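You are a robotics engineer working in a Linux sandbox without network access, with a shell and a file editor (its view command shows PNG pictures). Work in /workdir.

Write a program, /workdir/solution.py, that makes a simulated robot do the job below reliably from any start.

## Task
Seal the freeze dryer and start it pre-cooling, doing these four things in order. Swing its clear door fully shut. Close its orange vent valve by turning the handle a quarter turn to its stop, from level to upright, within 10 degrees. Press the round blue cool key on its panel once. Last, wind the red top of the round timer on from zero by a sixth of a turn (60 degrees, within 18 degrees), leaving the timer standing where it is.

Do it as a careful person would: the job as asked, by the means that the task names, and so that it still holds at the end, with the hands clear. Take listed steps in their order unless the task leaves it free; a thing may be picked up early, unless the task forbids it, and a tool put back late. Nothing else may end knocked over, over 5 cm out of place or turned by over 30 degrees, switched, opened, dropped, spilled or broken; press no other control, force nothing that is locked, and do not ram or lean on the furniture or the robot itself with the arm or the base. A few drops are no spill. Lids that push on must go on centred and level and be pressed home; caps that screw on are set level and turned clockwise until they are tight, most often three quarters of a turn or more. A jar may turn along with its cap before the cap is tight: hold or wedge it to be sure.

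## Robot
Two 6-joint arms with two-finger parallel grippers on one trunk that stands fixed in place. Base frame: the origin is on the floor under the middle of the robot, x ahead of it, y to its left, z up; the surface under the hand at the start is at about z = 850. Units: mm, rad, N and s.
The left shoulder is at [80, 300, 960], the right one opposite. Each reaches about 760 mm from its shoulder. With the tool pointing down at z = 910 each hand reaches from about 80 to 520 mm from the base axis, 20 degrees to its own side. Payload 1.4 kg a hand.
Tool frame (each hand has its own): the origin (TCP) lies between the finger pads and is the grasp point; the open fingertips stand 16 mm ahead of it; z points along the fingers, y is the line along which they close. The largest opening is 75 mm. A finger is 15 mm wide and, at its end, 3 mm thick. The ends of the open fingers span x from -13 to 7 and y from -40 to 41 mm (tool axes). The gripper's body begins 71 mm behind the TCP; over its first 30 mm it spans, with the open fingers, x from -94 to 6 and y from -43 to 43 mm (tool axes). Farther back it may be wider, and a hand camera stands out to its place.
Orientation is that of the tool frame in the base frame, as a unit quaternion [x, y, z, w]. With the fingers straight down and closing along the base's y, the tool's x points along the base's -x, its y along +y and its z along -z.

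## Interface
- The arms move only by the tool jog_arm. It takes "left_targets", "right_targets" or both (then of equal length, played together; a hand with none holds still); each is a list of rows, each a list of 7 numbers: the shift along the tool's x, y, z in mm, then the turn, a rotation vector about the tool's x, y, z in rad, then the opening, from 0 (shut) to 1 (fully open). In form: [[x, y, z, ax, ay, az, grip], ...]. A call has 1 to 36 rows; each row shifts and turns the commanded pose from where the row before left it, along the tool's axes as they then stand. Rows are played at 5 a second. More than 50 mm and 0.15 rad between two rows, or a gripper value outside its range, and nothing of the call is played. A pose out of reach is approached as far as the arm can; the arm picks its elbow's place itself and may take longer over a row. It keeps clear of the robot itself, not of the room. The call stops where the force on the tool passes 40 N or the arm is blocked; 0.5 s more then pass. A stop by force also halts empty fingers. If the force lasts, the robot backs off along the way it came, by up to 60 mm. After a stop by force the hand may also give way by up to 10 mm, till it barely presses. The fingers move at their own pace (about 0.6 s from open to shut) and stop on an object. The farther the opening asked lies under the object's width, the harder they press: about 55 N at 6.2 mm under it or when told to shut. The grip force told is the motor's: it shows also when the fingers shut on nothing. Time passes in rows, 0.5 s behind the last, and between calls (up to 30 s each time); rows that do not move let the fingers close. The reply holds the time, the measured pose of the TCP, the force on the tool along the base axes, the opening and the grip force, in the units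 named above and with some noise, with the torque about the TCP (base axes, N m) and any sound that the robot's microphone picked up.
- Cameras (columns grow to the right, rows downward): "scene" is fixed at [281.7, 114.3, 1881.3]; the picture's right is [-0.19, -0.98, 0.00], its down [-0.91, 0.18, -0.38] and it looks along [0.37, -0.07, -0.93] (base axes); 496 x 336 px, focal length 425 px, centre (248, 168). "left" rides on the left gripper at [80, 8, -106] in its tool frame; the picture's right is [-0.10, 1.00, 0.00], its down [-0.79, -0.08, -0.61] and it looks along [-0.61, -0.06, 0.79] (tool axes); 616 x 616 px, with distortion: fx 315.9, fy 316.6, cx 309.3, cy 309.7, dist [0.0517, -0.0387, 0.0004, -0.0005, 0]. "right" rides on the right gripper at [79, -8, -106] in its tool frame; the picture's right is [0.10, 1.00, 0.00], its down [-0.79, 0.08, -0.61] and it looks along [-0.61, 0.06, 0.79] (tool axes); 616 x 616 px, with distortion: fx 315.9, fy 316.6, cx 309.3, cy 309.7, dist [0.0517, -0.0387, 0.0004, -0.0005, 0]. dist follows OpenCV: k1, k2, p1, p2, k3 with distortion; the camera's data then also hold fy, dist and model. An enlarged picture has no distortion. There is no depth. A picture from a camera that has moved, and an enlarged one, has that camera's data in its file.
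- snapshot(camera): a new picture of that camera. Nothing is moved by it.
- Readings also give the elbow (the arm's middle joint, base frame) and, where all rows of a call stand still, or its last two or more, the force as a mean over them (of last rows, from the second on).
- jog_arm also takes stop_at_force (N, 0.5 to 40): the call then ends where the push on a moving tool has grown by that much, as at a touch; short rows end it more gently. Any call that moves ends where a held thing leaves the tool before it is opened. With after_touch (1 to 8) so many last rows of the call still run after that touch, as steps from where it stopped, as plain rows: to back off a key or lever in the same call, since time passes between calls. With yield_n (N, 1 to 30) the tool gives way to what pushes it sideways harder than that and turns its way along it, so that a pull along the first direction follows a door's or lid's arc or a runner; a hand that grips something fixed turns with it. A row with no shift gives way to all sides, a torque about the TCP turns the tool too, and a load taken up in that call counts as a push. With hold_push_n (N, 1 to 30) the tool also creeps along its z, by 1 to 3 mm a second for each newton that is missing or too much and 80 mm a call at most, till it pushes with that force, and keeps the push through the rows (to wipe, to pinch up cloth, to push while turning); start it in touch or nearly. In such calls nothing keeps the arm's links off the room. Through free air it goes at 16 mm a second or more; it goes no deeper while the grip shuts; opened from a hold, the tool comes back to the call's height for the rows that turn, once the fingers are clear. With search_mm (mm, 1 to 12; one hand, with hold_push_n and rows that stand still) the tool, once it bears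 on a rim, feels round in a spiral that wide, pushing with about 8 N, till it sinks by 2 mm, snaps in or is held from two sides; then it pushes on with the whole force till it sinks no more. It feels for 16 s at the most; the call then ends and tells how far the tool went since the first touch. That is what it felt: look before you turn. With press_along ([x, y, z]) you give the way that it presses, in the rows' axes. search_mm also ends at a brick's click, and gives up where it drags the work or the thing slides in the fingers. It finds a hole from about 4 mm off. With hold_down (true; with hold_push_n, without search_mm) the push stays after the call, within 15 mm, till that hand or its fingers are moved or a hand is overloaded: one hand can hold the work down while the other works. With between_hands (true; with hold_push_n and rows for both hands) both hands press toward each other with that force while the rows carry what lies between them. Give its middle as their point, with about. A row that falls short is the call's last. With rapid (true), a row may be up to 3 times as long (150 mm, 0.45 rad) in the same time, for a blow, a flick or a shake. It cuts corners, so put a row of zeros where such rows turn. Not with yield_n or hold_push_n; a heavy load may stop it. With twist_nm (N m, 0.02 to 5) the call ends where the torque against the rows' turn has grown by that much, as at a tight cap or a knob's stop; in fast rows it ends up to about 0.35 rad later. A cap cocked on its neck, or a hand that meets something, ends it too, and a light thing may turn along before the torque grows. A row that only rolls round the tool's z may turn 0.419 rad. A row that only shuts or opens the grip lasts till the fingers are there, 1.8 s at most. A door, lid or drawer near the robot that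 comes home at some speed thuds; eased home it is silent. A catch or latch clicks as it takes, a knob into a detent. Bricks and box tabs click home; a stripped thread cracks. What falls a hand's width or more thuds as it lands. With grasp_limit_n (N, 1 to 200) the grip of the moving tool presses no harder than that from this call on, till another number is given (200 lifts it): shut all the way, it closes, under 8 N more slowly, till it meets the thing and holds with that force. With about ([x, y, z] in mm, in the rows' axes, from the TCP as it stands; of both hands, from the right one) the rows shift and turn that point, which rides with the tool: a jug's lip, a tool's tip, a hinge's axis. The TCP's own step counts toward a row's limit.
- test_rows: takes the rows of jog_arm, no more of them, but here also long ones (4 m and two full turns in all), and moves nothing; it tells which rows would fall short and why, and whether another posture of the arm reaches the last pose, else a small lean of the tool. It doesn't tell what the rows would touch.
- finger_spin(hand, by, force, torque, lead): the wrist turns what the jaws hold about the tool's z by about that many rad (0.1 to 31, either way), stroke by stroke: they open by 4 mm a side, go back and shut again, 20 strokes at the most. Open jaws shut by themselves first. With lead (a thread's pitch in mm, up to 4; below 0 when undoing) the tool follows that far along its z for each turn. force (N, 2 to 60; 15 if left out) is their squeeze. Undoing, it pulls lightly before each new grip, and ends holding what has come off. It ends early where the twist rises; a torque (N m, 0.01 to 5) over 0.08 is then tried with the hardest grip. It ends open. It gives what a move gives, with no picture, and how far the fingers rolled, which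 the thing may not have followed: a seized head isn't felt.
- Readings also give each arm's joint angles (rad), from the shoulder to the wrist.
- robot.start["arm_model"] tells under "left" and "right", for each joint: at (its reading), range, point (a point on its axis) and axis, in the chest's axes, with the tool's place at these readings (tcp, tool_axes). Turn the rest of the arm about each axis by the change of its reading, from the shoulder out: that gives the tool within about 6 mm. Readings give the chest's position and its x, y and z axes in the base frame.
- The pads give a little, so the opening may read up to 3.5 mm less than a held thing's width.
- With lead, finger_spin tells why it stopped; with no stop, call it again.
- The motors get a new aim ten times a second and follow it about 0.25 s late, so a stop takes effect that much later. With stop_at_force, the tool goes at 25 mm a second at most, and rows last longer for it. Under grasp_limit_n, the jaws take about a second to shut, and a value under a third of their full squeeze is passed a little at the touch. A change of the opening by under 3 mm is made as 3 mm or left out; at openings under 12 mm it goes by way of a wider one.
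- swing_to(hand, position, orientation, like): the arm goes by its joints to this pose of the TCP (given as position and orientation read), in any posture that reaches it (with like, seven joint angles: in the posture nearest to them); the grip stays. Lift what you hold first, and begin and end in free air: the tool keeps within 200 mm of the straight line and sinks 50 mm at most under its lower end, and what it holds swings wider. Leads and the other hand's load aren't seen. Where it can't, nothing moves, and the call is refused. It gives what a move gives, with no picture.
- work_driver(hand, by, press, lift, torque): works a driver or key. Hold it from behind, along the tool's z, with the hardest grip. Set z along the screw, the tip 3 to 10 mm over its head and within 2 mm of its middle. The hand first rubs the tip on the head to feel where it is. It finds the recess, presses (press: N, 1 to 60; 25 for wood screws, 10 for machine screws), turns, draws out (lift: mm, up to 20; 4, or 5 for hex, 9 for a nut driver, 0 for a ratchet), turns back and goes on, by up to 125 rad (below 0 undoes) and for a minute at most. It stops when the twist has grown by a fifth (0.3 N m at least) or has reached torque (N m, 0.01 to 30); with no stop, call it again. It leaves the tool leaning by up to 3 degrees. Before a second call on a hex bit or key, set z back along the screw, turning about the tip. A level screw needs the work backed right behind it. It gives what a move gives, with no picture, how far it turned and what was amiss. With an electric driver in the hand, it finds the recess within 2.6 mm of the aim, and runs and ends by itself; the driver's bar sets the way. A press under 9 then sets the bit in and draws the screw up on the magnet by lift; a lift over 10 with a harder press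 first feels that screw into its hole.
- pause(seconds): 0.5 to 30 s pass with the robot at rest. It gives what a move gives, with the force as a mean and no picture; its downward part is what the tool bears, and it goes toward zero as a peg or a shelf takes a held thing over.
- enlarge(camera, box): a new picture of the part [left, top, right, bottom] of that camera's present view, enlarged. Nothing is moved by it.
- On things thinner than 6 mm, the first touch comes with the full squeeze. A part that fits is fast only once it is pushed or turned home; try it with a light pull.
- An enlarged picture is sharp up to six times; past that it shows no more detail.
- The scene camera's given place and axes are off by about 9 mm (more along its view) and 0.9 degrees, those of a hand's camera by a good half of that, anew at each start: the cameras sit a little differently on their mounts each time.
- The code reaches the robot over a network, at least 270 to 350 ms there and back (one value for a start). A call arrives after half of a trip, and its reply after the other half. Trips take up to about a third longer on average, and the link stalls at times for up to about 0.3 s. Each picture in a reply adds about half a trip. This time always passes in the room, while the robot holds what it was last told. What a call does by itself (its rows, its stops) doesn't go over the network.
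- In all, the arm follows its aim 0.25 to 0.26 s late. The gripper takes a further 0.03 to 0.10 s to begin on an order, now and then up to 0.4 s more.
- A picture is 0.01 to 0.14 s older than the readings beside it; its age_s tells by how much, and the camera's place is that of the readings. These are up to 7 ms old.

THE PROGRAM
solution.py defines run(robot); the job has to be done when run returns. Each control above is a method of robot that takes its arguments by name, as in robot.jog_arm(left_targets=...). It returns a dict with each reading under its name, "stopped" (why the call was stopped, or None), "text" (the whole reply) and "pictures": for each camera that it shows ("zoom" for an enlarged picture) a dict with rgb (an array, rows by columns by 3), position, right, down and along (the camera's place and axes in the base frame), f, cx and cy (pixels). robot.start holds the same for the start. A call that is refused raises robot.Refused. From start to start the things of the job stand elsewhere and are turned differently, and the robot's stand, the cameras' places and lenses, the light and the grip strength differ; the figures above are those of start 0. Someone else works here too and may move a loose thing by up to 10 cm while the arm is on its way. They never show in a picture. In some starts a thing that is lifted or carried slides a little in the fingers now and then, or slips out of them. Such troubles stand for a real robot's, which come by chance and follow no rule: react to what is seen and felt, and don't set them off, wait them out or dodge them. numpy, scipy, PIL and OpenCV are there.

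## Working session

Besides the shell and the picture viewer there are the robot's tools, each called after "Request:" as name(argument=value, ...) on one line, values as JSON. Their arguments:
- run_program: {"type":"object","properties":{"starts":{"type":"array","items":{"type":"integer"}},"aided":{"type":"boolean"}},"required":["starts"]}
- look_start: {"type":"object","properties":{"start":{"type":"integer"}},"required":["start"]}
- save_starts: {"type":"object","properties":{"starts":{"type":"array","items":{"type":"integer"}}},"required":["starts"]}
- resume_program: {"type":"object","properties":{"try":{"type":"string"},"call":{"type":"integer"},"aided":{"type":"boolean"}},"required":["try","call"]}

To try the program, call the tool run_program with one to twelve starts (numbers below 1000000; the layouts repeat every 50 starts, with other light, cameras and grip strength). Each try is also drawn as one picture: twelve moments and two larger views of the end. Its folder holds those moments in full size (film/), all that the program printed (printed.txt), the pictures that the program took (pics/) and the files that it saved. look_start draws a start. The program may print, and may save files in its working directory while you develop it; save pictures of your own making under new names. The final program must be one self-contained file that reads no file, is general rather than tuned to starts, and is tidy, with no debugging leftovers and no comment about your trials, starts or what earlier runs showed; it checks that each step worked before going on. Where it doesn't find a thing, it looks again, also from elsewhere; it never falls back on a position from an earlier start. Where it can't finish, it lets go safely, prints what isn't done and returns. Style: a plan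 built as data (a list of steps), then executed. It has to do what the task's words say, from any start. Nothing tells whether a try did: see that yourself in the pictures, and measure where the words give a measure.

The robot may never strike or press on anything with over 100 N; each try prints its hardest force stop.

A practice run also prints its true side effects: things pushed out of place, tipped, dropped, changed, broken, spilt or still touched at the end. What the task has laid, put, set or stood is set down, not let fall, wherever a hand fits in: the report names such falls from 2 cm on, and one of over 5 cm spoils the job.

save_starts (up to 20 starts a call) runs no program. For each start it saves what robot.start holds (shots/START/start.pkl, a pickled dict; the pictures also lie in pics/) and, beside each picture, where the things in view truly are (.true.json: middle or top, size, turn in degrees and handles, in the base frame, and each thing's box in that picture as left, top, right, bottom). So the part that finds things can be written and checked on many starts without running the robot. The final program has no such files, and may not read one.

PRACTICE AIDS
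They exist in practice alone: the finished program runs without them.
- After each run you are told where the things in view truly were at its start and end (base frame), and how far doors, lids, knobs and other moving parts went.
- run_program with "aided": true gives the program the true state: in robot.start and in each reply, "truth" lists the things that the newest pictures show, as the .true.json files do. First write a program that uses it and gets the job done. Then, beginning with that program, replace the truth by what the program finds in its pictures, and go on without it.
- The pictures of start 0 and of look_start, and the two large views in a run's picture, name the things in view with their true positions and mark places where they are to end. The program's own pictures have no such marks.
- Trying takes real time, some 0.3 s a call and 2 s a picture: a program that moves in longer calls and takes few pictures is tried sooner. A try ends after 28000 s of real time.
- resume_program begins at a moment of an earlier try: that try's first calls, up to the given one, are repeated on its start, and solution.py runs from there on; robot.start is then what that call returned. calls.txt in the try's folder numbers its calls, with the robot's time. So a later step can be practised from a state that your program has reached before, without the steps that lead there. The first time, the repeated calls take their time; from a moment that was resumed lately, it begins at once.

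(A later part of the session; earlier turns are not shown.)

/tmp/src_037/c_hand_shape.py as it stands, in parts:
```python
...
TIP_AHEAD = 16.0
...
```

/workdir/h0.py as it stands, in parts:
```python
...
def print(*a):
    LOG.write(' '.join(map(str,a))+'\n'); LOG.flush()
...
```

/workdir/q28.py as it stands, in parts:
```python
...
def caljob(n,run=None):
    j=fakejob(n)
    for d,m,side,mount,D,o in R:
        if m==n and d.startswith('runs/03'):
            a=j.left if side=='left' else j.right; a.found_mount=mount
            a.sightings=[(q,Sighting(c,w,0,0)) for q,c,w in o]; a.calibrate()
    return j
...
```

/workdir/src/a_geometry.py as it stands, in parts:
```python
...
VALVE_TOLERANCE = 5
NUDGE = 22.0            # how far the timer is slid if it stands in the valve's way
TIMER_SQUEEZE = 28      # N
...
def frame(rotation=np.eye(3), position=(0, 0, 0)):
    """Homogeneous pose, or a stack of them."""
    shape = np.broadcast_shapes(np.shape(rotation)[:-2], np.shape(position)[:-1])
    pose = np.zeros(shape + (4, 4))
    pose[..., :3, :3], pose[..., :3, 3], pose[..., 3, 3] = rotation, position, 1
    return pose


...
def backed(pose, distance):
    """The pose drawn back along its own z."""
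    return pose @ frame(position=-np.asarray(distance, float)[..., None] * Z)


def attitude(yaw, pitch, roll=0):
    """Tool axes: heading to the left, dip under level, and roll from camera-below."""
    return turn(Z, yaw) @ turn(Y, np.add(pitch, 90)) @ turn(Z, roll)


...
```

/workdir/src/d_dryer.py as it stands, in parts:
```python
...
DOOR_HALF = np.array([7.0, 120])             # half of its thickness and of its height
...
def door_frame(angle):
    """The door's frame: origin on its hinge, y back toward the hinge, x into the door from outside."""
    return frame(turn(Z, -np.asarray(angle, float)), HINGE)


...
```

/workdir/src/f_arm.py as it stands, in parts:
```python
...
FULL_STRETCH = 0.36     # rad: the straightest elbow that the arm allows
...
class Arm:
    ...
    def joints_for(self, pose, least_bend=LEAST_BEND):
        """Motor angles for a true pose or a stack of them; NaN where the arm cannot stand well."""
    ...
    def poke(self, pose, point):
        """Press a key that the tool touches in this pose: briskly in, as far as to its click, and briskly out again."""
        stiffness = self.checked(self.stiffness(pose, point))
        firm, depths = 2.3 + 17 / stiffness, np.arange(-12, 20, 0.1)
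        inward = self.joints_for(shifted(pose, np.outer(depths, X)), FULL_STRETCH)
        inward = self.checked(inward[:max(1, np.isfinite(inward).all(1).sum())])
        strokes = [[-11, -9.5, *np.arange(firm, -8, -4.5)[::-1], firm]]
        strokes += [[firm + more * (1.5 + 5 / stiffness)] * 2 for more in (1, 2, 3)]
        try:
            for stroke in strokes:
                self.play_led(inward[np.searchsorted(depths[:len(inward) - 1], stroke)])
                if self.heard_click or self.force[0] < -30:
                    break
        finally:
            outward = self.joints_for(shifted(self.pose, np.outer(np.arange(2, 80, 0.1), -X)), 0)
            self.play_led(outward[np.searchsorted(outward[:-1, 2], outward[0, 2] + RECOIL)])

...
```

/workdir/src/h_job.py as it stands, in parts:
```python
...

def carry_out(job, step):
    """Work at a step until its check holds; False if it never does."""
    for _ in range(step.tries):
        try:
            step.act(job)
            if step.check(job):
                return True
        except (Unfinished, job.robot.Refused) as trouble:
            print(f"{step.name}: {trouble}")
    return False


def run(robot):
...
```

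Request:
run_program(starts=[11,12,13,17,20,28,0,1,2,3], aided=true)

```text
start 11: the program ran to its end; ended at 336 s after 115 calls; force stops 0; side effects: none; picture: runs/042_start11/film.png
truly, at the start (base frame, mm): freeze dryer door middle [700.0, 179.0, 1030.0], turned to 40.0 degrees (shut 0.0, open 115.0); vent valve middle [775.0, -100.0, 928.0], turned to 90.0 degrees (shut 0.0, open 90.0); cool key middle [796.0, -32.0, 1062.0], slid to -0.0 (shut 0.0, open 2.0); dial middle [691.0, 11.0, 898.0], turned to 0.0 degrees (shut 0.0, open 355.0); kitchen timer middle [691.0, 11.0, 867.0], turned 131.0 degrees; left cupboard door middle [429.0, 264.0, 460.0], turned to 0.0 degrees (shut 0.0, open 108.0); right cupboard door middle [429.0, -164.0, 460.0], turned to 0.0 degrees (shut 0.0, open 108.0)
truly, at the end (base frame, mm): freeze dryer door middle [786.0, 148.0, 1030.0], turned to 0.0 degrees (shut 0.0, open 115.0); vent valve middle [775.0, -100.0, 928.0], turned to -0.0 degrees (shut 0.0, open 90.0); cool key middle [796.0, -32.0, 1062.0], slid to -0.0 (shut 0.0, open 2.0); dial middle [694.0, 12.0, 898.0], turned to 60.8 degrees (shut 0.0, open 355.0)
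truly, parts that move: freeze dryer door turns from 0 (shut) to 115 (open) degrees: 40 at the start, 0 to 40 on the way, 0 at the end; vent valve turns from 0 (shut) to 90 (open) degrees: 90 at the start, -0 to 90 on the way, -0 at the end; cool key slides from 0 (shut) to 2 (open) mm: -0 at the start, -0 to 1.4 on the way, -0 at the end; dial turns from 0 (shut) to 355 (open) degrees: 0 at the start, 0 to 63.4 on the way, 60.8 at the end; left cupboard door turns from 0 (shut) to 108 (open) degrees: 0 at the start, 0 to 0 on the way, 0 at the end; right cupboard door turns from 0 (shut) to 108 (open) degrees: 0 at the start, 0 to 0 on the way, 0 at the end; vacuum key slides from 0 (shut) to 2 (open) mm: -0 at the start, -0 to -0 on the way, -0 at the end; freeze dryer power switch turns from 11 (shut) to -11 (open) degrees: -11 at the start, -11 to -11 on the way, -11 at the end
All done; the timer is wound by 59 degrees.

start 12: the program ran to its end; ended at 254 s after 93 calls; force stops 1, the hardest at 46 N; side effects: none; picture: runs/042_start12/film.png
truly, at the start (base frame, mm): freeze dryer door middle [700.0, 179.0, 1030.0], turned to 40.0 degrees (shut 0.0, open 115.0); vent valve middle [775.0, -100.0, 928.0], turned to 90.0 degrees (shut 0.0, open 90.0); cool key middle [796.0, -32.0, 1062.0], slid to -0.0 (shut 0.0, open 2.0); dial middle [542.0, -46.0, 898.0], turned to 0.0 degrees (shut 0.0, open 355.0); kitchen timer middle [542.0, -46.0, 867.0], turned 58.0 degrees; left cupboard door middle [429.0, 264.0, 460.0], turned to 0.0 degrees (shut 0.0, open 108.0); right cupboard door middle [429.0, -164.0, 460.0], turned to 0.0 degrees (shut 0.0, open 108.0)
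truly, at the end (base frame, mm): freeze dryer door middle [786.0, 148.0, 1030.0], turned to 0.0 degrees (shut 0.0, open 115.0); vent valve middle [775.0, -100.0, 928.0], turned to 0.7 degrees (shut 0.0, open 90.0); cool key middle [796.0, -32.0, 1062.0], slid to -0.0 (shut 0.0, open 2.0); dial middle [542.0, -45.0, 898.0], turned to 61.2 degrees (shut 0.0, open 355.0); kitchen timer middle [542.0, -45.0, 867.0], turned 57.0 degrees
truly, parts that move: freeze dryer door turns from 0 (shut) to 115 (open) degrees: 40 at the start, 0 to 40 on the way, 0 at the end; vent valve turns from 0 (shut) to 90 (open) degrees: 90 at the start, -0 to 90 on the way, 0.7 at the end; cool key slides from 0 (shut) to 2 (open) mm: -0 at the start, -0 to 1.5 on the way, -0 at the end; dial turns from 0 (shut) to 355 (open) degrees: 0 at the start, 0 to 63.5 on the way, 61.2 at the end; left cupboard door turns from 0 (shut) to 108 (open) degrees: 0 at the start, 0 to 0 on the way, 0 at the end; right cupboard door turns from 0 (shut) to 108 (open) degrees: 0 at the start, 0 to 0 on the way, 0 at the end; vacuum key slides from 0 (shut) to 2 (open) mm: -0 at the start, -0 to -0 on the way, -0 at the end; freeze dryer power switch turns from 11 (shut) to -11 (open) degrees: -11 at the start, -11 to -11 on the way, -11 at the end
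press the cool key: the right arm was stopped: stopped in row 6 (right hand): the force on the tool passed its limit at 46 N (the readings are from after the stop); the commanded pose is now the measured one
All done; the timer is wound by 60 degrees.

start 13: the program ran to its end; ended at 386 s after 141 calls; force stops 1, the hardest at 40 N; side effects: none; picture: runs/042_start13/film.png
truly, at the start (base frame, mm): freeze dryer door middle [700.0, 179.0, 1030.0], turned to 40.0 degrees (shut 0.0, open 115.0); vent valve middle [775.0, -100.0, 928.0], turned to 90.0 degrees (shut 0.0, open 90.0); cool key middle [796.0, -32.0, 1062.0], slid to -0.0 (shut 0.0, open 2.0); dial middle [657.0, -149.0, 898.0], turned to 0.0 degrees (shut 0.0, open 355.0); kitchen timer middle [657.0, -149.0, 867.0], turned 32.0 degrees; left cupboard door middle [429.0, 264.0, 460.0], turned to 0.0 degrees (shut 0.0, open 108.0); right cupboard door middle [429.0, -164.0, 460.0], turned to 0.0 degrees (shut 0.0, open 108.0)
truly, at the end (base frame, mm): freeze dryer door middle [786.0, 148.0, 1030.0], turned to 0.0 degrees (shut 0.0, open 115.0); vent valve middle [775.0, -100.0, 928.0], turned to -0.0 degrees (shut 0.0, open 90.0); cool key middle [796.0, -32.0, 1062.0], slid to -0.0 (shut 0.0, open 2.0); dial middle [661.0, -147.0, 898.0], turned to 55.7 degrees (shut 0.0, open 355.0); kitchen timer middle [661.0, -147.0, 867.0], turned 26.0 degrees
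truly, parts that move: freeze dryer door turns from 0 (shut) to 115 (open) degrees: 40 at the start, 0 to 40 on the way, 0 at the end; vent valve turns from 0 (shut) to 90 (open) degrees: 90 at the start, -0 to 90 on the way, -0 at the end; cool key slides from 0 (shut) to 2 (open) mm: -0 at the start, -0 to 1.5 on the way, -0 at the end; dial turns from 0 (shut) to 355 (open) degrees: 0 at the start, 0 to 58.2 on the way, 55.7 at the end; left cupboard door turns from 0 (shut) to 108 (open) degrees: 0 at the start, 0 to 0 on the way, 0 at the end; right cupboard door turns from 0 (shut) to 108 (open) degrees: 0 at the start, 0 to 0 on the way, 0 at the end; vacuum key slides from 0 (shut) to 2 (open) mm: -0 at the start, -0 to -0 on the way, -0 at the end; freeze dryer power switch turns from 11 (shut) to -11 (open) degrees: -11 at the start, -11 to -11 on the way, -11 at the end
press the cool key: the right arm was stopped: stopped in row 6 (right hand): the force on the tool passed its limit at 40 N (the readings are from after the stop); the commanded pose is now the measured one
All done; the timer is wound by 60 degrees.

start 17: the program ran to its end; ended at 247 s after 89 calls; force stops 0; side effects: none; picture: runs/042_start17/film.png
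truly, at the start (base frame, mm): freeze dryer door middle [700.0, 179.0, 1030.0], turned to 40.0 degrees (shut 0.0, open 115.0); vent valve middle [775.0, -100.0, 928.0], turned to 90.0 degrees (shut 0.0, open 90.0); cool key middle [796.0, -32.0, 1062.0], slid to -0.0 (shut 0.0, open 2.0); dial middle [582.0, -214.0, 898.0], turned to 0.0 degrees (shut 0.0, open 355.0); kitchen timer middle [582.0, -214.0, 867.0], turned -59.0 degrees; left cupboard door middle [429.0, 264.0, 460.0], turned to 0.0 degrees (shut 0.0, open 108.0); right cupboard door middle [429.0, -164.0, 460.0], turned to 0.0 degrees (shut 0.0, open 108.0)
truly, at the end (base frame, mm): freeze dryer door middle [786.0, 148.0, 1030.0], turned to 0.0 degrees (shut 0.0, open 115.0); vent valve middle [775.0, -100.0, 928.0], turned to -0.0 degrees (shut 0.0, open 90.0); cool key middle [796.0, -32.0, 1062.0], slid to -0.0 (shut 0.0, open 2.0); dial middle [582.0, -213.0, 898.0], turned to 59.7 degrees (shut 0.0, open 355.0); kitchen timer middle [582.0, -213.0, 867.0], turned -62.0 degrees
truly, parts that move: freeze dryer door turns from 0 (shut) to 115 (open) degrees: 40 at the start, 0 to 40 on the way, 0 at the end; vent valve turns from 0 (shut) to 90 (open) degrees: 90 at the start, -0 to 90 on the way, -0 at the end; cool key slides from 0 (shut) to 2 (open) mm: -0 at the start, -0 to 1.5 on the way, -0 at the end; dial turns from 0 (shut) to 355 (open) degrees: 0 at the start, 0 to 61.8 on the way, 59.7 at the end; left cupboard door turns from 0 (shut) to 108 (open) degrees: 0 at the start, 0 to 0 on the way, 0 at the end; right cupboard door turns from 0 (shut) to 108 (open) degrees: 0 at the start, 0 to 0 on the way, 0 at the end; vacuum key slides from 0 (shut) to 2 (open) mm: -0 at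 the start, -0 to -0 on the way, -0 at the end; freeze dryer power switch turns from 11 (shut) to -11 (open) degrees: -11 at the start, -11 to -11 on the way, -11 at the end
All done; the timer is wound by 63 degrees.

start 20: the program ran to its end; ended at 155 s after 38 calls; force stops 0; side effects: none; picture: runs/042_start20/film.png
truly, at the start (base frame, mm): freeze dryer door middle [700.0, 179.0, 1030.0], turned to 40.0 degrees (shut 0.0, open 115.0); vent valve middle [775.0, -100.0, 928.0], turned to 90.0 degrees (shut 0.0, open 90.0); cool key middle [796.0, -32.0, 1062.0], slid to -0.0 (shut 0.0, open 2.0); dial middle [498.0, -24.0, 898.0], turned to 0.0 degrees (shut 0.0, open 355.0); kitchen timer middle [498.0, -24.0, 867.0], turned 14.0 degrees; left cupboard door middle [429.0, 264.0, 460.0], turned to 0.0 degrees (shut 0.0, open 108.0); right cupboard door middle [429.0, -164.0, 460.0], turned to 0.0 degrees (shut 0.0, open 108.0)
truly, at the end (base frame, mm): freeze dryer door middle [786.0, 148.0, 1030.0], turned to 0.0 degrees (shut 0.0, open 115.0); vent valve middle [775.0, -100.0, 928.0], turned to 90.0 degrees (shut 0.0, open 90.0); cool key middle [796.0, -32.0, 1062.0], slid to -0.0 (shut 0.0, open 2.0); dial middle [498.0, -24.0, 898.0], turned to 0.0 degrees (shut 0.0, open 355.0); kitchen timer middle [498.0, -24.0, 867.0], turned 14.0 degrees
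truly, parts that move: freeze dryer door turns from 0 (shut) to 115 (open) degrees: 40 at the start, 0 to 40 on the way, 0 at the end; vent valve turns from 0 (shut) to 90 (open) degrees: 90 at the start, 90 to 90 on the way, 90 at the end; cool key slides from 0 (shut) to 2 (open) mm: -0 at the start, -0 to -0 on the way, -0 at the end; dial turns from 0 (shut) to 355 (open) degrees: 0 at the start, 0 to 0 on the way, 0 at the end; left cupboard door turns from 0 (shut) to 108 (open) degrees: 0 at the start, 0 to 0 on the way, 0 at the end; right cupboard door turns from 0 (shut) to 108 (open) degrees: 0 at the start, 0 to 0 on the way, 0 at the end; vacuum key slides from 0 (shut) to 2 (open) mm: -0 at the start, -0 to -0 on the way, -0 at the end; freeze dryer power switch turns from 11 (shut) to -11 (open) degrees: -11 at the start, -11 to -11 on the way, -11 at the end
shut the door: a pose is out of the left arm's reach
shut the door: a pose is out of the left arm's reach
shut the door: a pose is out of the left arm's reach
Not done: shut the door, close the vent valve, press the cool key, wind the timer

start 28: the program ran to its end; ended at 313 s after 108 calls; force stops 0; side effects: none; picture: runs/042_start28/film.png
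truly, at the start (base frame, mm): freeze dryer door middle [700.0, 229.0, 1030.0], turned to 40.0 degrees (shut 0.0, open 115.0); vent valve middle [775.0, -50.0, 928.0], turned to 90.0 degrees (shut 0.0, open 90.0); cool key middle [796.0, 18.0, 1062.0], slid to -0.0 (shut 0.0, open 2.0); dial middle [486.0, 85.0, 898.0], turned to 0.0 degrees (shut 0.0, open 355.0); kitchen timer middle [486.0, 85.0, 867.0], turned -129.0 degrees; left cupboard door middle [429.0, 314.0, 460.0], turned to 0.0 degrees (shut 0.0, open 108.0)
truly, at the end (base frame, mm): freeze dryer door middle [786.0, 198.0, 1030.0], turned to 0.0 degrees (shut 0.0, open 115.0); vent valve middle [775.0, -50.0, 928.0], turned to -0.0 degrees (shut 0.0, open 90.0); cool key middle [796.0, 18.0, 1062.0], slid to -0.0 (shut 0.0, open 2.0); dial middle [487.0, 83.0, 898.0], turned to 61.6 degrees (shut 0.0, open 355.0); kitchen timer middle [487.0, 83.0, 867.0], turned -130.0 degrees
truly, parts that move: freeze dryer door turns from 0 (shut) to 115 (open) degrees: 40 at the start, 0 to 40 on the way, 0 at the end; vent valve turns from 0 (shut) to 90 (open) degrees: 90 at the start, -0 to 90 on the way, -0 at the end; cool key slides from 0 (shut) to 2 (open) mm: -0 at the start, -0 to 1.5 on the way, -0 at the end; dial turns from 0 (shut) to 355 (open) degrees: 0 at the start, 0 to 63.6 on the way, 61.6 at the end; left cupboard door turns from 0 (shut) to 108 (open) degrees: 0 at the start, 0 to 0 on the way, 0 at the end; vacuum key slides from 0 (shut) to 2 (open) mm: -0 at the start, -0 to -0 on the way, -0 at the end; freeze dryer power switch turns from 11 (shut) to -11 (open) degrees: -11 at the start, -11 to -11 on the way, -11 at the end; first manifold knob turns from 0 (shut) to 180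 (open) degrees: 0 at the start, 0 to 0 on the way, 0 at the end
All done; the timer is wound by 63 degrees.

start 0: the program ran to its end; ended at 144 s after 50 calls; force stops 0; side effects: none; picture: runs/042_start0/film.png
truly, at the start (base frame, mm): freeze dryer door middle [700.0, 179.0, 1030.0], turned to 40.0 degrees (shut 0.0, open 115.0); vent valve middle [775.0, -100.0, 928.0], turned to 90.0 degrees (shut 0.0, open 90.0); cool key middle [796.0, -32.0, 1062.0], slid to -0.0 (shut 0.0, open 2.0); dial middle [657.0, 19.0, 898.0], turned to 0.0 degrees (shut 0.0, open 355.0); kitchen timer middle [657.0, 19.0, 867.0], turned -146.0 degrees; left cupboard door middle [429.0, 264.0, 460.0], turned to 0.0 degrees (shut 0.0, open 108.0)
truly, at the end (base frame, mm): freeze dryer door middle [786.0, 148.0, 1030.0], turned to 0.0 degrees (shut 0.0, open 115.0); vent valve middle [775.0, -100.0, 928.0], turned to 90.0 degrees (shut 0.0, open 90.0); cool key middle [796.0, -32.0, 1062.0], slid to -0.0 (shut 0.0, open 2.0); dial middle [657.0, 19.0, 898.0], turned to 0.0 degrees (shut 0.0, open 355.0)
truly, parts that move: freeze dryer door turns from 0 (shut) to 115 (open) degrees: 40 at the start, 0 to 40 on the way, 0 at the end; vent valve turns from 0 (shut) to 90 (open) degrees: 90 at the start, 90 to 90 on the way, 90 at the end; cool key slides from 0 (shut) to 2 (open) mm: -0 at the start, -0 to -0 on the way, -0 at the end; dial turns from 0 (shut) to 355 (open) degrees: 0 at the start, 0 to 0 on the way, 0 at the end; left cupboard door turns from 0 (shut) to 108 (open) degrees: 0 at the start, 0 to 0 on the way, 0 at the end; vacuum key slides from 0 (shut) to 2 (open) mm: -0 at the start, -0 to -0 on the way, -0 at the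 end; freeze dryer power switch turns from 11 (shut) to -11 (open) degrees: -11 at the start, -11 to -11 on the way, -11 at the end
close the vent valve: the valve is out of reach
close the vent valve: the valve is out of reach
close the vent valve: the valve is out of reach
close the vent valve: the valve is out of reach
close the vent valve: the valve is out of reach
close the vent valve: the valve is out of reach
close the vent valve: the valve is out of reach
close the vent valve: the valve is out of reach
Not done: close the vent valve, press the cool key, wind the timer

start 1: the program ran to its end; ended at 277 s after 102 calls; force stops 0; side effects: none; picture: runs/042_start1/film.png
truly, at the start (base frame, mm): freeze dryer door middle [650.0, 179.0, 1030.0], turned to 40.0 degrees (shut 0.0, open 115.0); vent valve middle [724.0, -100.0, 928.0], turned to 90.0 degrees (shut 0.0, open 90.0); cool key middle [746.0, -32.0, 1062.0], slid to -0.0 (shut 0.0, open 2.0); dial middle [576.0, 27.0, 898.0], turned to 0.0 degrees (shut 0.0, open 355.0); kitchen timer middle [576.0, 27.0, 867.0], turned 172.0 degrees; vacuum key middle [746.0, -94.0, 1062.0], slid to -0.0 (shut 0.0, open 2.0)
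truly, at the end (base frame, mm): freeze dryer door middle [736.0, 148.0, 1030.0], turned to 0.0 degrees (shut 0.0, open 115.0); vent valve middle [724.0, -100.0, 928.0], turned to -0.0 degrees (shut 0.0, open 90.0); cool key middle [746.0, -32.0, 1062.0], slid to -0.0 (shut 0.0, open 2.0); dial middle [580.0, 29.0, 898.0], turned to 55.3 degrees (shut 0.0, open 355.0); kitchen timer middle [580.0, 29.0, 867.0], turned 165.0 degrees; vacuum key middle [746.0, -94.0, 1062.0], slid to -0.0 (shut 0.0, open 2.0)
truly, parts that move: freeze dryer door turns from 0 (shut) to 115 (open) degrees: 40 at the start, 0 to 40 on the way, 0 at the end; vent valve turns from 0 (shut) to 90 (open) degrees: 90 at the start, -0 to 90 on the way, -0 at the end; cool key slides from 0 (shut) to 2 (open) mm: -0 at the start, -0 to 1.5 on the way, -0 at the end; dial turns from 0 (shut) to 355 (open) degrees: 0 at the start, 0 to 57.5 on the way, 55.3 at the end; vacuum key slides from 0 (shut) to 2 (open) mm: -0 at the start, -0 to -0 on the way, -0 at the end; freeze dryer power switch turns from 11 (shut) to -11 (open) degrees: -11 at the start, -11 to -11 on the way, -11 at the end
All done; the timer is wound by 61 degrees.

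start 2: the program ran to its end; ended at 242 s after 93 calls; force stops 0; side effects: none; picture: runs/042_start2/film.png
truly, at the start (base frame, mm): freeze dryer door middle [650.0, 129.0, 1030.0], turned to 40.0 degrees (shut 0.0, open 115.0); vent valve middle [724.0, -150.0, 928.0], turned to 90.0 degrees (shut 0.0, open 90.0); cool key middle [746.0, -82.0, 1062.0], slid to -0.0 (shut 0.0, open 2.0); dial middle [576.0, -217.0, 898.0], turned to 0.0 degrees (shut 0.0, open 355.0); kitchen timer middle [576.0, -217.0, 867.0], turned -29.0 degrees; freeze dryer power switch middle [743.0, -70.0, 920.0], turned to -11.0 degrees (shut 11.0, open -11.0); vacuum key middle [746.0, -144.0, 1062.0], slid to -0.0 (shut 0.0, open 2.0); right cupboard door middle [379.0, -214.0, 460.0], turned to 0.0 degrees (shut 0.0, open 108.0); left cupboard door middle [379.0, 214.0, 460.0], turned to 0.0 degrees (shut 0.0, open 108.0)
truly, at the end (base frame, mm): freeze dryer door middle [736.0, 98.0, 1030.0], turned to 0.0 degrees (shut 0.0, open 115.0); vent valve middle [724.0, -150.0, 928.0], turned to -0.0 degrees (shut 0.0, open 90.0); cool key middle [746.0, -82.0, 1062.0], slid to -0.0 (shut 0.0, open 2.0); dial middle [575.0, -216.0, 898.0], turned to 62.2 degrees (shut 0.0, open 355.0); kitchen timer middle [575.0, -216.0, 867.0], turned -30.0 degrees; vacuum key middle [746.0, -144.0, 1062.0], slid to -0.0 (shut 0.0, open 2.0)
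truly, parts that move: freeze dryer door turns from 0 (shut) to 115 (open) degrees: 40 at the start, 0 to 40 on the way, 0 at the end; vent valve turns from 0 (shut) to 90 (open) degrees: 90 at the start, -0 to 90 on the way, -0 at the end; cool key slides from 0 (shut) to 2 (open) mm: -0 at the start, -0 to 1.5 on the way, -0 at the end; dial turns from 0 (shut) to 355 (open) degrees: 0 at the start, 0 to 64.3 on the way, 62.2 at the end; freeze dryer power switch turns from 11 (shut) to -11 (open) degrees: -11 at the start, -11 to -11 on the way, -11 at the end; vacuum key slides from 0 (shut) to 2 (open) mm: -0 at the start, -0 to -0 on the way, -0 at the end; right cupboard door turns from 0 (shut) to 108 (open) degrees: 0 at the start, 0 to 0 on the way, 0 at the end; left cupboard door turns from 0 (shut) to 108 (open) degrees: 0 at the start, 0 to 0 on the way, 0 at the end
All done; the timer is wound by 59 degrees.

start 3: the program ran to its end; ended at 245 s after 91 calls; force stops 0; side effects: none; picture: runs/042_start3/film.png
truly, at the start (base frame, mm): freeze dryer door middle [650.0, 179.0, 1030.0], turned to 40.0 degrees (shut 0.0, open 115.0); vent valve middle [724.0, -100.0, 928.0], turned to 90.0 degrees (shut 0.0, open 90.0); cool key middle [746.0, -32.0, 1062.0], slid to -0.0 (shut 0.0, open 2.0); dial middle [561.0, -30.0, 898.0], turned to 0.0 degrees (shut 0.0, open 355.0); kitchen timer middle [561.0, -30.0, 867.0], turned -89.0 degrees; vacuum key middle [746.0, -94.0, 1062.0], slid to -0.0 (shut 0.0, open 2.0); freeze dryer power switch middle [743.0, -20.0, 920.0], turned to -11.0 degrees (shut 11.0, open -11.0)
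truly, at the end (base frame, mm): freeze dryer door middle [736.0, 148.0, 1030.0], turned to -0.0 degrees (shut 0.0, open 115.0); vent valve middle [724.0, -100.0, 928.0], turned to -0.0 degrees (shut 0.0, open 90.0); cool key middle [746.0, -32.0, 1062.0], slid to -0.0 (shut 0.0, open 2.0); dial middle [563.0, -29.0, 898.0], turned to 59.9 degrees (shut 0.0, open 355.0); kitchen timer middle [563.0, -29.0, 867.0], turned -92.0 degrees; vacuum key middle [746.0, -94.0, 1062.0], slid to -0.0 (shut 0.0, open 2.0)
truly, parts that move: freeze dryer door turns from 0 (shut) to 115 (open) degrees: 40 at the start, 0 to 40 on the way, -0 at the end; vent valve turns from 0 (shut) to 90 (open) degrees: 90 at the start, -0 to 90 on the way, -0 at the end; cool key slides from 0 (shut) to 2 (open) mm: -0 at the start, -0 to 1.5 on the way, -0 at the end; dial turns from 0 (shut) to 355 (open) degrees: 0 at the start, 0 to 62.1 on the way, 59.9 at the end; vacuum key slides from 0 (shut) to 2 (open) mm: -0 at the start, -0 to -0 on the way, -0 at the end; freeze dryer power switch turns from 11 (shut) to -11 (open) degrees: -11 at the start, -11 to -11 on the way, -11 at the end
All done; the timer is wound by 61 degrees.
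```

```bash
cd /workdir && cat runs/042_start20/log.txt | cut -c1-220; echo; cat runs/042_start0/log.txt | cut -c1-220 | head -50
```

```text
    0 look v01 l 208 0.68 moved [-802.9   30.9    5.8   -6.3  -10.3   -2.5] D [ 798.3  -26.7 1062. ] [ 0.  -0.1 -0.2 -3.4 -0.9  1.8]
    0 look v02 r 199 0.72 moved [-802.2   30.1  -15.1    0.8   12.5    3.1] D [ 812.   -38.2 1062.6] [ 0.  -0.   0.2  3.8  0.   0.2]
    0 door_angle 40.0 
    0 spot_timer [510.  -31.6 812.8] 
    0 == find the dryer True (40.0 90.0 -0.0 0.0 (498.0 -24.0) 14.0)
   30 travel l [-204.1  254.3   -8. ] F [-0.4  0.7  1.9] gap 75.0 bend 1.90  err [-0.1  0.6 -0.9 -0.8  0.6  0.9]
   50 follow l [-48.8 150.   -8.4] F [-7.1  3.1 -0.6] gap 0.0 bend 0.67 (heard: click)
   50 !! follow Unfinished("a pose is out of the left arm's reach")
   50 !! follow Unfinished("a pose is out of the left arm's reach")
   58 back_off l [-127.2  153.2   -2.4] F [ 6.3 -1.9  0.4] gap 0.0 bend 1.39 
   70 travel l [-203.1  255.9   -7.6] F [-0.2 -0.1  1.7] gap 74.7 bend 1.90  err [ 0.9  2.2 -0.5  0.1  0.2 -0. ]
   70 !! follow Unfinished("a pose is out of the left arm's reach")
   70 !! follow Unfinished("a pose is out of the left arm's reach")
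   98 back_off l [-129.1  154.4   -2.5] F [ 5.1 -0.3 -0.2] gap 0.0 bend 1.40 
  111 travel l [-204.   254.3   -6.9] F [1.  0.3 1.4] gap 74.7 bend 1.91  err [-0.   0.6  0.2  0.2 -1.4  0.5]
  111 !! follow Unfinished("a pose is out of the left arm's reach")
  111 !! follow Unfinished("a pose is out of the left arm's reach")
  139 back_off l [-127.3  152.2   -0.4] F [ 5.9 -0.6  0.2] gap 0.0 bend 1.39 
  139 == shut the door False (40.0 90.0 -0.0 0.0 (498.0 -24.0) 14.0)
  152 travel l [-415.1  354.6   23.7] F [ 1.9 -0.7  1.7] gap 75.0 bend 2.24  err [ 0.1  1.1  3.7 -0.4 -3.   0.1]
  155 travel r [-430.3 -294.3   20.3] F [-0.6  2.3 -2.1] gap 75.0 bend 2.27  err [-2.6 -0.6  0.3  0.6 -0.4 -0.5]

    0 look v01 l NONE
    0 look v02 l 187 0.69 moved [-796.4   25.8   -4.3   -3.4   16.3    4.7] D [ 795.5  -35.2 1061.9] [-0.   0.2  0.2  3.6 -0.4  1.6]
    0 look v03 r 277 0.91 moved [-808.2   28.4   10.   -10.3  -30.2    0.6] D [ 799.   -27.1 1062.4] [-0.  -0.3 -0.3 -6.1  0.4 -3.3]
    0 door_angle 40.0 
    0 spot_timer [673.7  19.9 821.8] 
    0 == find the dryer True (40.0 90.0 -0.0 0.0 (657.0 19.0) -146.0)
   35 travel l [-204.3  254.5   -8.1] F [-0.8 -0.   2. ] gap 75.0 bend 2.00  err [-0.3  0.8 -1.  -0.1  1.3 -0.8]
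   54 follow l [-49.4 149.6 -10.4] F [-10.4   3.7  -1.9] gap 0.0 bend 1.04 (heard: click)
   63 back_off l [-122.9  153.    -6.4] F [ 6.1 -2.3 -0.1] gap 0.0 bend 1.53 
   76 travel l [-423.9  340.    22.6] F [ 1.9 -1.1  0.4] gap 75.0 bend 2.28  err [-1.9 -0.6  2.6  0.2 -2.5 -0. ]
   81 travel r [-259.1 -140.    -1.3] F [-8.9 -1.5 -3.3] gap 75.0 bend 1.66  err [ 0.9 -0.  -1.3 -0.1  0.3 -1.6]
   81 look v04 r 181 0.90 moved [-0.9  3.7 -2.4 -0.8 -0.6 -1.3] D [ 801.   -30.6 1063. ] [ 0.   0.  -0.3 -6.3  0.9 -3.3]
   81 door_angle 0.0 
   81 == shut the door True (0.0 90.0 -0.0 0.0 (657.0 19.0) -146.0)
   88 travel r [-171.6 -111.7  -21.4] F [-5.8 -1.8 -1.9] gap 75.0 bend 1.20  err [-1.6 -1.7 -1.4  0.   0.8  1.1]
   88 look v05 r 218 0.91 moved [ 0.6  0.7 -1.1 -0.8 -0.5  0. ] D [ 801.2  -31.2 1063.1] [-0.   0.2 -0.2 -6.6  1.  -3.5]
   88 valve_angle 0.0 
   88 spot_timer [674.1  19.8 820.6] 
   88 spot_timer [673.4  20.  822.6] 
   94 travel r [-234.    -1.4  -64.5] F [4.3 1.3 0.8] gap 75.0 bend 1.37  err [ 1.4  0.2  0.5  0.5 -0.3 -0.2]
   94 spot_timer [-143.9   53.4 -207.4] 
   94 valve_stroke None 3.9s
   94 spot_timer [675.9  19.6 816.5] 
   94 spot_timer [674.4  19.8 820. ] 
   94 valve_stroke None 3.7s
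   94 spot_timer [675.3  19.6 818. ] 
   94 spot_timer [675.9  19.4 816.3] 
   94 valve_stroke None 3.7s
   94 spot_timer [674.6  19.8 819.7] 
   94 spot_timer [675.4  19.6 817.5] 
   94 valve_stroke None 3.8s
   94 spot_timer [675.9  19.5 816.5] 
   94 spot_timer [674.6  19.7 819.5] 
   94 valve_stroke None 4.0s
   94 spot_timer [675.6  19.6 817.1] 
   94 spot_timer [676.4  19.5 815.1] 
   94 valve_stroke None 4.4s
   94 spot_timer [676.2  19.5 816. ] 
   94 spot_timer [676.1  19.5 816. ] 
   94 valve_stroke None 4.0s
   94 spot_timer [676.   19.5 816.1] 
   94 spot_timer [675.3  19.6 817.8] 
   94 valve_stroke None 4.2s
   94 == close the vent valve False (0.0 90.0 -0.0 0.0 (657.0 19.0) -146.0)
  137 travel l [-422.8  341.3   14.6] F [-0.9 -0.3 -2.2] gap 75.0 bend 2.28  err [-0.8  0.7 -5.4 -0.3  3.2 -1. ]
  144 travel r [-423.3 -287.2   19.3] F [1.7 0.6 2.3] gap 75.0 bend 2.21  err [-1.7  0.8 -0.7  0.   0.8  0.2]
```

```bash
cd /workdir && for s in 11 12 13 17 28; do echo == $s; awk '/key_touch/{p=1} p{print} /== press/{p=0}' runs/042_start$s/log.txt | grep -v "^ *[0-9]* look" | cut -c1-250; done; cat q4.py
```

```text
== 11
  148 key_touch (right 0 [-24.6  -9.2  -2.3]) 1.1s
  159 travel r [-101.    -8.9    1.5] F [-2.3 -1.8  1.8] gap 0.0 bend 1.45  err [-1.4  0.3  3.8  0.5 -0.9 -0.4]
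  166 settle r [-60.2  -7.5  -3. ] F [-7.3 -2.4  1.4] gap 0.0 bend 1.18  err [-0.6  1.6 -0.7 -0.6 -0.4  0.4]
  172 settle r [-39.8  -9.   -2.6] F [-8.1 -3.1  0.4] gap 0.0 bend 1.01  err [-0.3  0.2 -0.3 -0.6  0.4 -0.2]
  176 settle r [-37.   -9.7  -1.8] F [-5.9 -2.  -0.1] gap 0.0 bend 0.98  err [-0.4 -0.6  0.5  0.   0.5 -0.2]
  180 poke r [-55.6  -9.5  -3. ] F [ 0.1  0.1 -0.8] gap 0.0 bend 1.15  [-24.6  -9.2  -2.3]
  186 back_off r [-116.1   -6.2  -16.7] F [ 5.4  2.  -1.6] gap 0.0 bend 1.56 
  193 travel r [-169.7 -107.4  -18.2] F [-0.2  1.  -2.6] gap 74.5 bend 1.45  err [ 0.3  2.6  1.8  1.2 -0.5 -0.2]
  193 display_width 0.84 
  193 == press the cool key True (0.0 -0.0 -0.0 0.1 (691.0 10.0) 130.0)
== 12
  148 key_touch (right 75.0 [-32.4  -8.8  34.4]) 1.1s
  157 travel r [-107.1   -7.7   36. ] F [-4.4 -2.4  0.8] gap 74.8 bend 1.37  err [ 0.3  1.1  1.6  0.2 -1.6  1. ]
  164 settle r [-67.9  -8.   35.6] F [-7.1 -3.2  0.1] gap 74.8 bend 1.08  err [-0.6  0.7  1.3  0.3 -0.5  0.7]
  171 settle r [-47.2  -9.1  35.1] F [-8.3 -2.8 -0.3] gap 74.8 bend 0.88  err [ 0.1 -0.3  0.7  0.2  0.1  0.4]
  175 settle r [-45.1  -8.1  34.5] F [-7.9 -3.3  0.9] gap 74.8 bend 0.85  err [-0.7  0.6  0.1  0.1  0.9  0.2]
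  175 !! play Unfinished('the right arm was stopped: stopped in row 6 (right hand): the force on the tool passed its limit at 46 N (the readings are from after the stop); the commanded pose is now the measured one')
  175 !! poke Unfinished('the right arm was stopped: stopped in row 6 (right hand): the force on the tool passed its limit at 46 N (the readings are from after the stop); the commanded pose is now the measured one')
  185 back_off r [-120.   -11.1   16.2] F [-4.5 -2.6  0.2] gap 74.8 bend 1.49 
  191 travel r [-167.9 -110.6  -14.2] F [ 1.8  1.2 -1.2] gap 74.8 bend 1.39  err [ 2.1 -0.6  5.8  2.  -2.7 -0.6]
  191 display_width 0.83 
  194 travel r [-171.2 -111.1  -19.3] F [-0.3  0.4  0.1] gap 74.8 bend 1.39  err [-1.2 -1.1  0.7 -0.2  0.5  0.6]
  194 display_width 0.80 
  194 == press the cool key True (0.0 0.7 -0.0 0.0 (542.0 -46.0) 58.0)
== 13
  278 key_touch (right 75.0 [-32.4  -8.7  34.4]) 1.6s
  288 travel r [-107.8   -8.5   32.7] F [-4.9 -2.9  1. ] gap 74.4 bend 1.35  err [-0.4  0.3 -1.7 -0.1  0.6 -1. ]
  296 settle r [-68.4  -9.7  34.1] F [-8.1 -3.3  0.7] gap 74.4 bend 1.05  err [-1.  -0.9 -0.3 -0.6  0.8 -1. ]
  302 settle r [-48.   -8.2  34.5] F [-8.9 -2.5 -0.2] gap 74.4 bend 0.85  err [-0.7  0.6  0.1 -0.4  0.6 -0.1]
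  307 settle r [-44.5  -9.1  32.6] F [-7.4 -3.6 -0.1] gap 74.4 bend 0.80  err [-0.1 -0.3 -1.8 -0.5  0.6  0. ]
  307 !! play Unfinished('the right arm was stopped: stopped in row 6 (right hand): the force on the tool passed its limit at 40 N (the readings are from after the stop); the commanded pose is now the measured one')
  307 !! poke Unfinished('the right arm was stopped: stopped in row 6 (right hand): the force on the tool passed its limit at 40 N (the readings are from after the stop); the commanded pose is now the measured one')
  318 back_off r [-113.3   -9.5   18.7] F [-0.7 -0.1  0.5] gap 74.4 bend 1.40 
  323 travel r [-168.4 -110.5  -17.8] F [6.9 3.4 0.2] gap 74.4 bend 1.35  err [ 1.6 -0.5  2.2 -0.2 -0.9  0.9]
  323 display_width 0.87 
  328 travel r [-169.4 -110.   -17.9] F [ 3.7  0.5 -0.2] gap 74.4 bend 1.35  err [ 0.6 -0.   2.1  0.  -1.3  1. ]
  328 display_width 0.80 
  328 == press the cool key True (0.0 -0.0 -0.0 0.0 (657.0 -149.0) 32.0)
== 17
  148 key_touch (right 75.0 [-32.8 -17.   31.2]) 1.8s
  157 travel r [-108.4  -16.1   28. ] F [-1.9 -1.7  2.2] gap 74.7 bend 1.36  err [-0.6  0.9 -3.2 -0.6  0.1  0.4]
  165 settle r [-69.  -16.6  31.8] F [-7.7 -2.6  0.1] gap 74.7 bend 1.07  err [-1.2  0.4  0.7 -0.6 -0.9  0.1]
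  171 settle r [-48.1 -17.1  31.3] F [-8.8 -3.   0.2] gap 74.7 bend 0.85  err [-0.3 -0.1  0.2 -0.9 -0.9  0.1]
  175 settle r [-44.2 -17.3  30.1] F [-7.  -1.9 -0.5] gap 74.7 bend 0.81  err [ 0.6 -0.3 -1.1 -0.3  0.9  0.5]
  179 poke r [-54.9 -19.4  34.5] F [10.5  3.3 -1.5] gap 74.7 bend 0.94  [-32.8 -17.   31.2]
  185 back_off r [-104.4  -54.9   18.1] F [ 4.5  1.8 -2.2] gap 74.7 bend 1.46 
  190 travel r [-169.6 -111.5  -17.8] F [-0.8 -0.  -2.8] gap 74.7 bend 1.34  err [ 0.4 -1.5  2.2 -0.3 -1.1 -1.2]
  190 display_width 0.82 
  190 == press the cool key True (0.0 -0.0 -0.0 0.0 (582.0 -214.0) -59.0)
== 28
  174 key_touch (left 75.0 [-37.5   9.6  30.2]) 1.3s
  186 travel r [-425.1 -334.2   19.9] F [2.  0.6 2.7] gap 74.8 bend 2.26  err [-3.2  0.8 -0.1 -0.1 -0.4 -0.5]
  198 travel l [-113.7    9.4   30.4] F [-4.6  3.1  1.5] gap 75.0 bend 1.45  err [-1.2 -0.2  0.3 -0.   0.3  0.8]
  205 settle l [-73.5   9.6  32.6] F [-8.1  1.8  0.7] gap 75.0 bend 1.14  err [-1.   0.   2.4  0.1 -1.1 -0.2]
  211 settle l [-52.2   9.3  32.3] F [-8.5  3.3  1.4] gap 75.0 bend 0.94  err [ 0.4 -0.2  2.1  0.3 -1.9 -0.1]
  215 settle l [-49.5  10.3  32.4] F [-7.6  4.6  0.5] gap 75.0 bend 0.92  err [ 0.   0.8  2.2  0.1 -0.3  0.6]
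  218 poke l [-64.6   9.1  40. ] F [12.6 -6.1 -2.6] gap 75.0 bend 1.02  [-37.5   9.6  30.2]
  224 back_off l [-116.8   31.5   12.5] F [ 6.2 -2.4 -2.4] gap 75.0 bend 1.50 
  236 travel l [-425.5  298.6   22. ] F [ 2.5 -1.8  2.4] gap 75.0 bend 2.29  err [-1.8 -0.2  2.   0.9 -2.8  1. ]
  244 travel r [-169.  -110.2  -22.1] F [-6.1 -3.3 -0.9] gap 74.8 bend 1.18  err [ 1.  -0.2 -2.1  0.9  0.2 -0. ]
  244 display_width None 
  248 travel r [-199.6 -108.8   23.7] F [4.5 2.4 2.1] gap 74.8 bend 1.33  err [ 0.4  1.2 -1.3 -0.8  0.4 -0.6]
  248 display_width 0.80 
  248 == press the cool key True (0.0 -0.0 -0.0 0.0 (486.0 85.0) -129.0)
exec(open('dev.py').read())
run,t0,t1=sys.argv[1],float(sys.argv[2]),float(sys.argv[3])
for c in load(f'runs/{run}/calls.pkl'):
    if t0<=c['t']<=t1:
        print('%5.1f'%c['t'],c['side'][0],c['kind'][0],len(c['aims']),'q',c['q'].round(3),'q-aim',((c['q']-c['aims'][-1])*1000).round(0),'q-goal',((c['q']-c['goal'])*1000).round(0) if 'goal' in c else '','F',c['F'].round(0),c['text'][:100])
```

```bash
cd /workdir && cat keytest.py kt.py; cat q28.py; python3 q4.py 042_start12 174 182; python3 q4.py 042_start17 174 182; python3 q4.py 042_start28 214 220;  python3 q4.py 042_start11 175 182
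```

```text
def lit(view):
    across, up = np.meshgrid(np.linspace(-91, 23, 115), np.linspace(59, 73, 15))
    pixels = view.picture.project(np.stack([np.full_like(up, -4.3), across, up], -1), view.camera)
    glow = sample(view.picture.smooth[..., 0] - view.picture.smooth[..., 2], pixels)
    ok = (sample(view.hidden, pixels) == 0).all(0)
    on = (glow > 60).sum(0) >= 2
    edge = np.r_[0:22, 95:115]
    return bool((on & ok)[edge].sum() > 3) if ok[edge].sum()>10 else None
def kof(arm):
    L=arm.kinematics.levers(arm.joints, place(arm.dryer, KEY)); return np.linalg.inv(L.T / STIFFNESS @ L)[0, 0] / 1000
def run(robot):
    robot=Spy(robot); job=Job(robot); rng=np.random.default_rng(1)
    carry_out(job,PLAN[0]); carry_out(job,PLAN[1]); state_=False; out=open('res.txt','w')
    job.read_panel(valve_angle)
    arm,gap,pose=key_touch(job.arms); job.use(arm); arm.set_gap(gap)
    for distance, move in ((STANDOFF, arm.travel), (35, arm.glide)):
        move(shifted(pose, -distance * X)); arm.look()
    for i in range(20):
        off=rng.uniform(-1,1,3)*(0.5,1.5,1.5); p=shifted(pose,off); stop=''
        arm.settle(shifted(p,-12*X),2.5); b=arm.joints[2]
        try: arm.poke(p,KEY)
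        except Unfinished as e: stop='STOP '+str(e)
        arm.glide(shifted(pose,-45*X),0.7); arm.anchor()
        now=lit(arm.snapshot()); TR['n']=min(TR['n'],12)
        out.write(f"{arm.side} {gap:.0f} k{arm.k:.0f} {i} was {int(state_)} {'ok' if now!=state_ else 'BAD'} {arm.note} b{b:.2f} {stop} {'heard' if arm.nn>10 else ''}\n"); out.flush(); state_=now
import sys,glob,collections
for f in sorted(glob.glob(f'runs/{sys.argv[1]}_*/res.txt')):
    T=collections.OrderedDict()
    for l in open(f):
        w=l.split(); c='.' if w[6]=='ok' else 'X'
        if 'STOP' in l: c='s' if c=='.' else 'S'
        elif 'heard' not in l and 'click True' not in l: c='n' if c=='X' else '?'
        T.setdefault((w[0],w[1]),collections.OrderedDict()).setdefault(w[2],[]).append(c)
    for k,v in T.items(): print(f[9:-8].ljust(9),*k,*[n+' '+''.join(c) for n,c in v.items()],sep='  ')
exec(open('dev.py').read())
R=load('sight.pkl')
def caljob(n,run=None):
    j=fakejob(n)
    for d,m,side,mount,D,o in R:
        if m==n and d.startswith('runs/03'):
            a=j.left if side=='left' else j.right; a.found_mount=mount
            a.sightings=[(q,Sighting(c,w,0,0)) for q,c,w in o]; a.calibrate()
    return j
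if __name__=='__main__':
  for n in map(int,sys.argv[1:]):
    j=caljob(n); t=time.time()
    try:
        k=key_touch(j.arms); a=k.arm; d=k.pose[:3,2]
        dep=np.arange(-4,30,.5); q=a.joints_for(shifted(k.pose,dep[:,None]*X),FULL_STRETCH); ok=np.isfinite(q).all(1); q0=q[8]
        s=f"{a.side} gap {k.gap} yaw {np.degrees(np.arctan2(d[1],d[0])):.0f} pitch {-np.degrees(np.arcsin(d[2])):.0f} reach {dep[ok].max()} k {a.stiffness(k.pose,KEY):.1f} b {q0[2]:.2f} true {a.true_joints(q0)[2]:.2f} err {np.abs(pose_gap(a.pose_at(q0),k.pose)).max():.3f}"
    except Unfinished as e: s=str(e)
    t1=time.time(); v=valve_stroke(j.right,0)
    print(n,j.left.dryer[:3,3].round(),j.right.dryer[:3,3].round(),s,'%.1fs'%(t1-t),'|',v and (round(v[0],1),tuple(v[1]),round(v[2])),'%.1fs'%(time.time()-t1))
174.8 r f 4 q [ 0.39  1.09  0.85 -0.62  2.    1.46] q-aim [  5. -20.  18.  -4.   5.   1.] q-goal [ 1. -5.  6.  4.  1.  2.] F [-8. -3.  1.] 
178.6 r p 4 q [ 0.4   1.    1.02 -0.7   2.03  1.45] q-aim [-16.  13.   4.   9. -38.  10.] q-goal  F [7. 3. 0.] stops so far: 1, the hardest at 46 N
175.3 r f 4 q [ 0.33  1.15  0.81 -0.64  1.29 -1.45] q-aim [  2. -16.  14.  -9.  -3.  -8.] q-goal [-1.  1. -3.  6. -4.  1.] F [-7. -2. -0.] 
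177.3 r p 6 q [ 0.33  1.27  0.57 -0.52  1.28 -1.45] q-aim [  2. -34.  49. -24.  -5.  -4.] q-goal  F [-24.  -7.  -1.] heard: click
178.9 r p 4 q [ 0.34  1.08  0.94 -0.71  1.3  -1.45] q-aim [-4. 13. -3. -2. -4.  1.] q-goal  F [10.  3. -2.] 
214.6 l f 3 q [ 0.44  1.14  0.92 -0.93  1.56 -1.67] q-aim [  1. -14.   7.  -7.   1.  -4.] q-goal [-1. -3. -1.  3.  2. -2.] F [-8.  5.  0.] 
216.7 l p 6 q [ 0.44  1.27  0.66 -0.83  1.58 -1.67] q-aim [ 11. -19.  25. -51.  31.  -8.] q-goal  F [-26.   9.  -2.] heard: click
218.2 l p 4 q [ 0.46  1.09  1.02 -1.03  1.59 -1.67] q-aim [ -2.  20. -22.   6.  -1.   2.] q-goal  F [13. -6. -3.] 
176.3 r f 4 q [ 0.4   1.1   0.98 -0.82  2.02  1.49] q-aim [  4. -20.  15.  -6.  10.  -9.] q-goal [-0. -6.  7.  1.  1.  1.] F [-6. -2. -0.] 
178.5 r p 6 q [ 0.39  1.2   0.8  -0.73  2.    1.49] q-aim [  6. -26.  33. -22.   9.  -7.] q-goal  F [-9. -4.  1.] heard: click
180.3 r p 4 q [ 0.41  1.02  1.15 -0.92  2.02  1.49] q-aim [-3. 15.  1.  6. -5.  3.] q-goal  F [ 0.  0. -1.] 
```

```bash
cd /workdir && python3 - <<'E'
import re
p='src/f_arm.py'; s=open(p).read()
s=s.replace("firm, depths = 2.3 + 17 / stiffness,","firm, depths = KEY_STROKE + KEY_FORCE / stiffness,")
open(p,'w').write(s)
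p='src/a_geometry.py'; s=open(p).read()
s=s.replace("NUDGE = 22.0 ","KEY_STROKE = 2.3        # how far a fingertip goes on from touching the key\nKEY_FORCE = 17.0        # N with which it ends up pressing\nNUDGE = 22.0 ")
open(p,'w').write(s)

p='src/h_job.py'; s=open(p).read()
old=s[s.index("def carry_out"):s.index("def run(robot)")]
new='''def attempt(job, name, action):
    """The result of an action, or None if it had to be given up."""
    try:
        return action(job)
    except (Unfinished, job.robot.Refused) as trouble:
        print(f"{name}: {trouble}")
        return None


def carry_out(job, step):
    """Work at a step until its check holds; False if it never does."""
    for _ in range(step.tries):
        attempt(job, step.name, step.act)
        if attempt(job, step.name, step.check):
            return True
    return False


'''
s=s.replace(old,new)
open(p,'w').write(s)
E
cat > q29.py <<'E'
exec(open('q28.py').read().split("if __name__")[0])
def touch(angle,r,z,yawf,pitch): return door_frame(angle) @ backed(frame(attitude(np.multiply(angle, yawf), pitch), (-DOOR_HALF[0], -r, z)), TIP_AHEAD)
for n in (0,11,12,13,17,20,28):
    j=caljob(n); a=j.left; print(n,np.degrees(a.offsets))
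    for r,z,pitch in ((165,20,5),(130,20,5),(165,-20,5),(165,20,0),(165,20,-8),(165,-30,-5),(165,20,12)):
        an=np.arange(10,-12,-1.); q=a.joints_for(touch(an,r,z,.5,pitch),FULL_STRETCH); ok=np.isfinite(q).all(1)
        print('  ',(r,z,pitch),an[ok].min() if ok.any() else None,end='')
    print()
E
python3 q29.py
```

```text
0 [-0.    0.13  0.21  3.6  -0.46  1.63]
   (165, 20, 5) -4.0   (130, 20, 5) -9.0   (165, -20, 5) -8.0   (165, 20, 0) -8.0   (165, 20, -8) -11.0   (165, -30, -5) -11.0   (165, 20, 12) 2.0
11 [-0.   -0.06 -0.1  -1.55  0.14 -0.64]
   (165, 20, 5) -1.0   (130, 20, 5) -5.0   (165, -20, 5) -4.0   (165, 20, 0) -5.0   (165, 20, -8) -8.0   (165, -30, -5) -10.0   (165, 20, 12) 5.0
12 [ 0.   -0.07  0.04  0.45  0.91 -2.82]
   (165, 20, 5) -4.0   (130, 20, 5) -9.0   (165, -20, 5) -7.0   (165, 20, 0) -7.0   (165, 20, -8) -11.0   (165, -30, -5) -11.0   (165, 20, 12) 3.0
13 [ 0.   -0.05  0.08  1.22  0.08 -0.23]
   (165, 20, 5) -4.0   (130, 20, 5) -9.0   (165, -20, 5) -7.0   (165, 20, 0) -7.0   (165, 20, -8) -11.0   (165, -30, -5) -11.0   (165, 20, 12) 3.0
17 [ 0.   -0.05  0.01  0.15 -1.28  3.39]
   (165, 20, 5) -5.0   (130, 20, 5) -9.0   (165, -20, 5) -8.0   (165, 20, 0) -8.0   (165, 20, -8) -11.0   (165, -30, -5) -11.0   (165, 20, 12) 2.0
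20 [ 0.   -0.12 -0.2  -3.4  -0.88  1.85]
   (165, 20, 5) 4.0   (130, 20, 5) 0.0   (165, -20, 5) 0.0   (165, 20, 0) 0.0   (165, 20, -8) -3.0   (165, -30, -5) -5.0   (165, 20, 12) 10.0
28 [0.13 0.36 0.45 4.05 2.31 4.99]
   (165, 20, 5) -7.0   (130, 20, 5) -11.0   (165, -20, 5) -11.0   (165, 20, 0) -11.0   (165, 20, -8) -11.0   (165, -30, -5) -11.0   (165, 20, 12) -1.0
```

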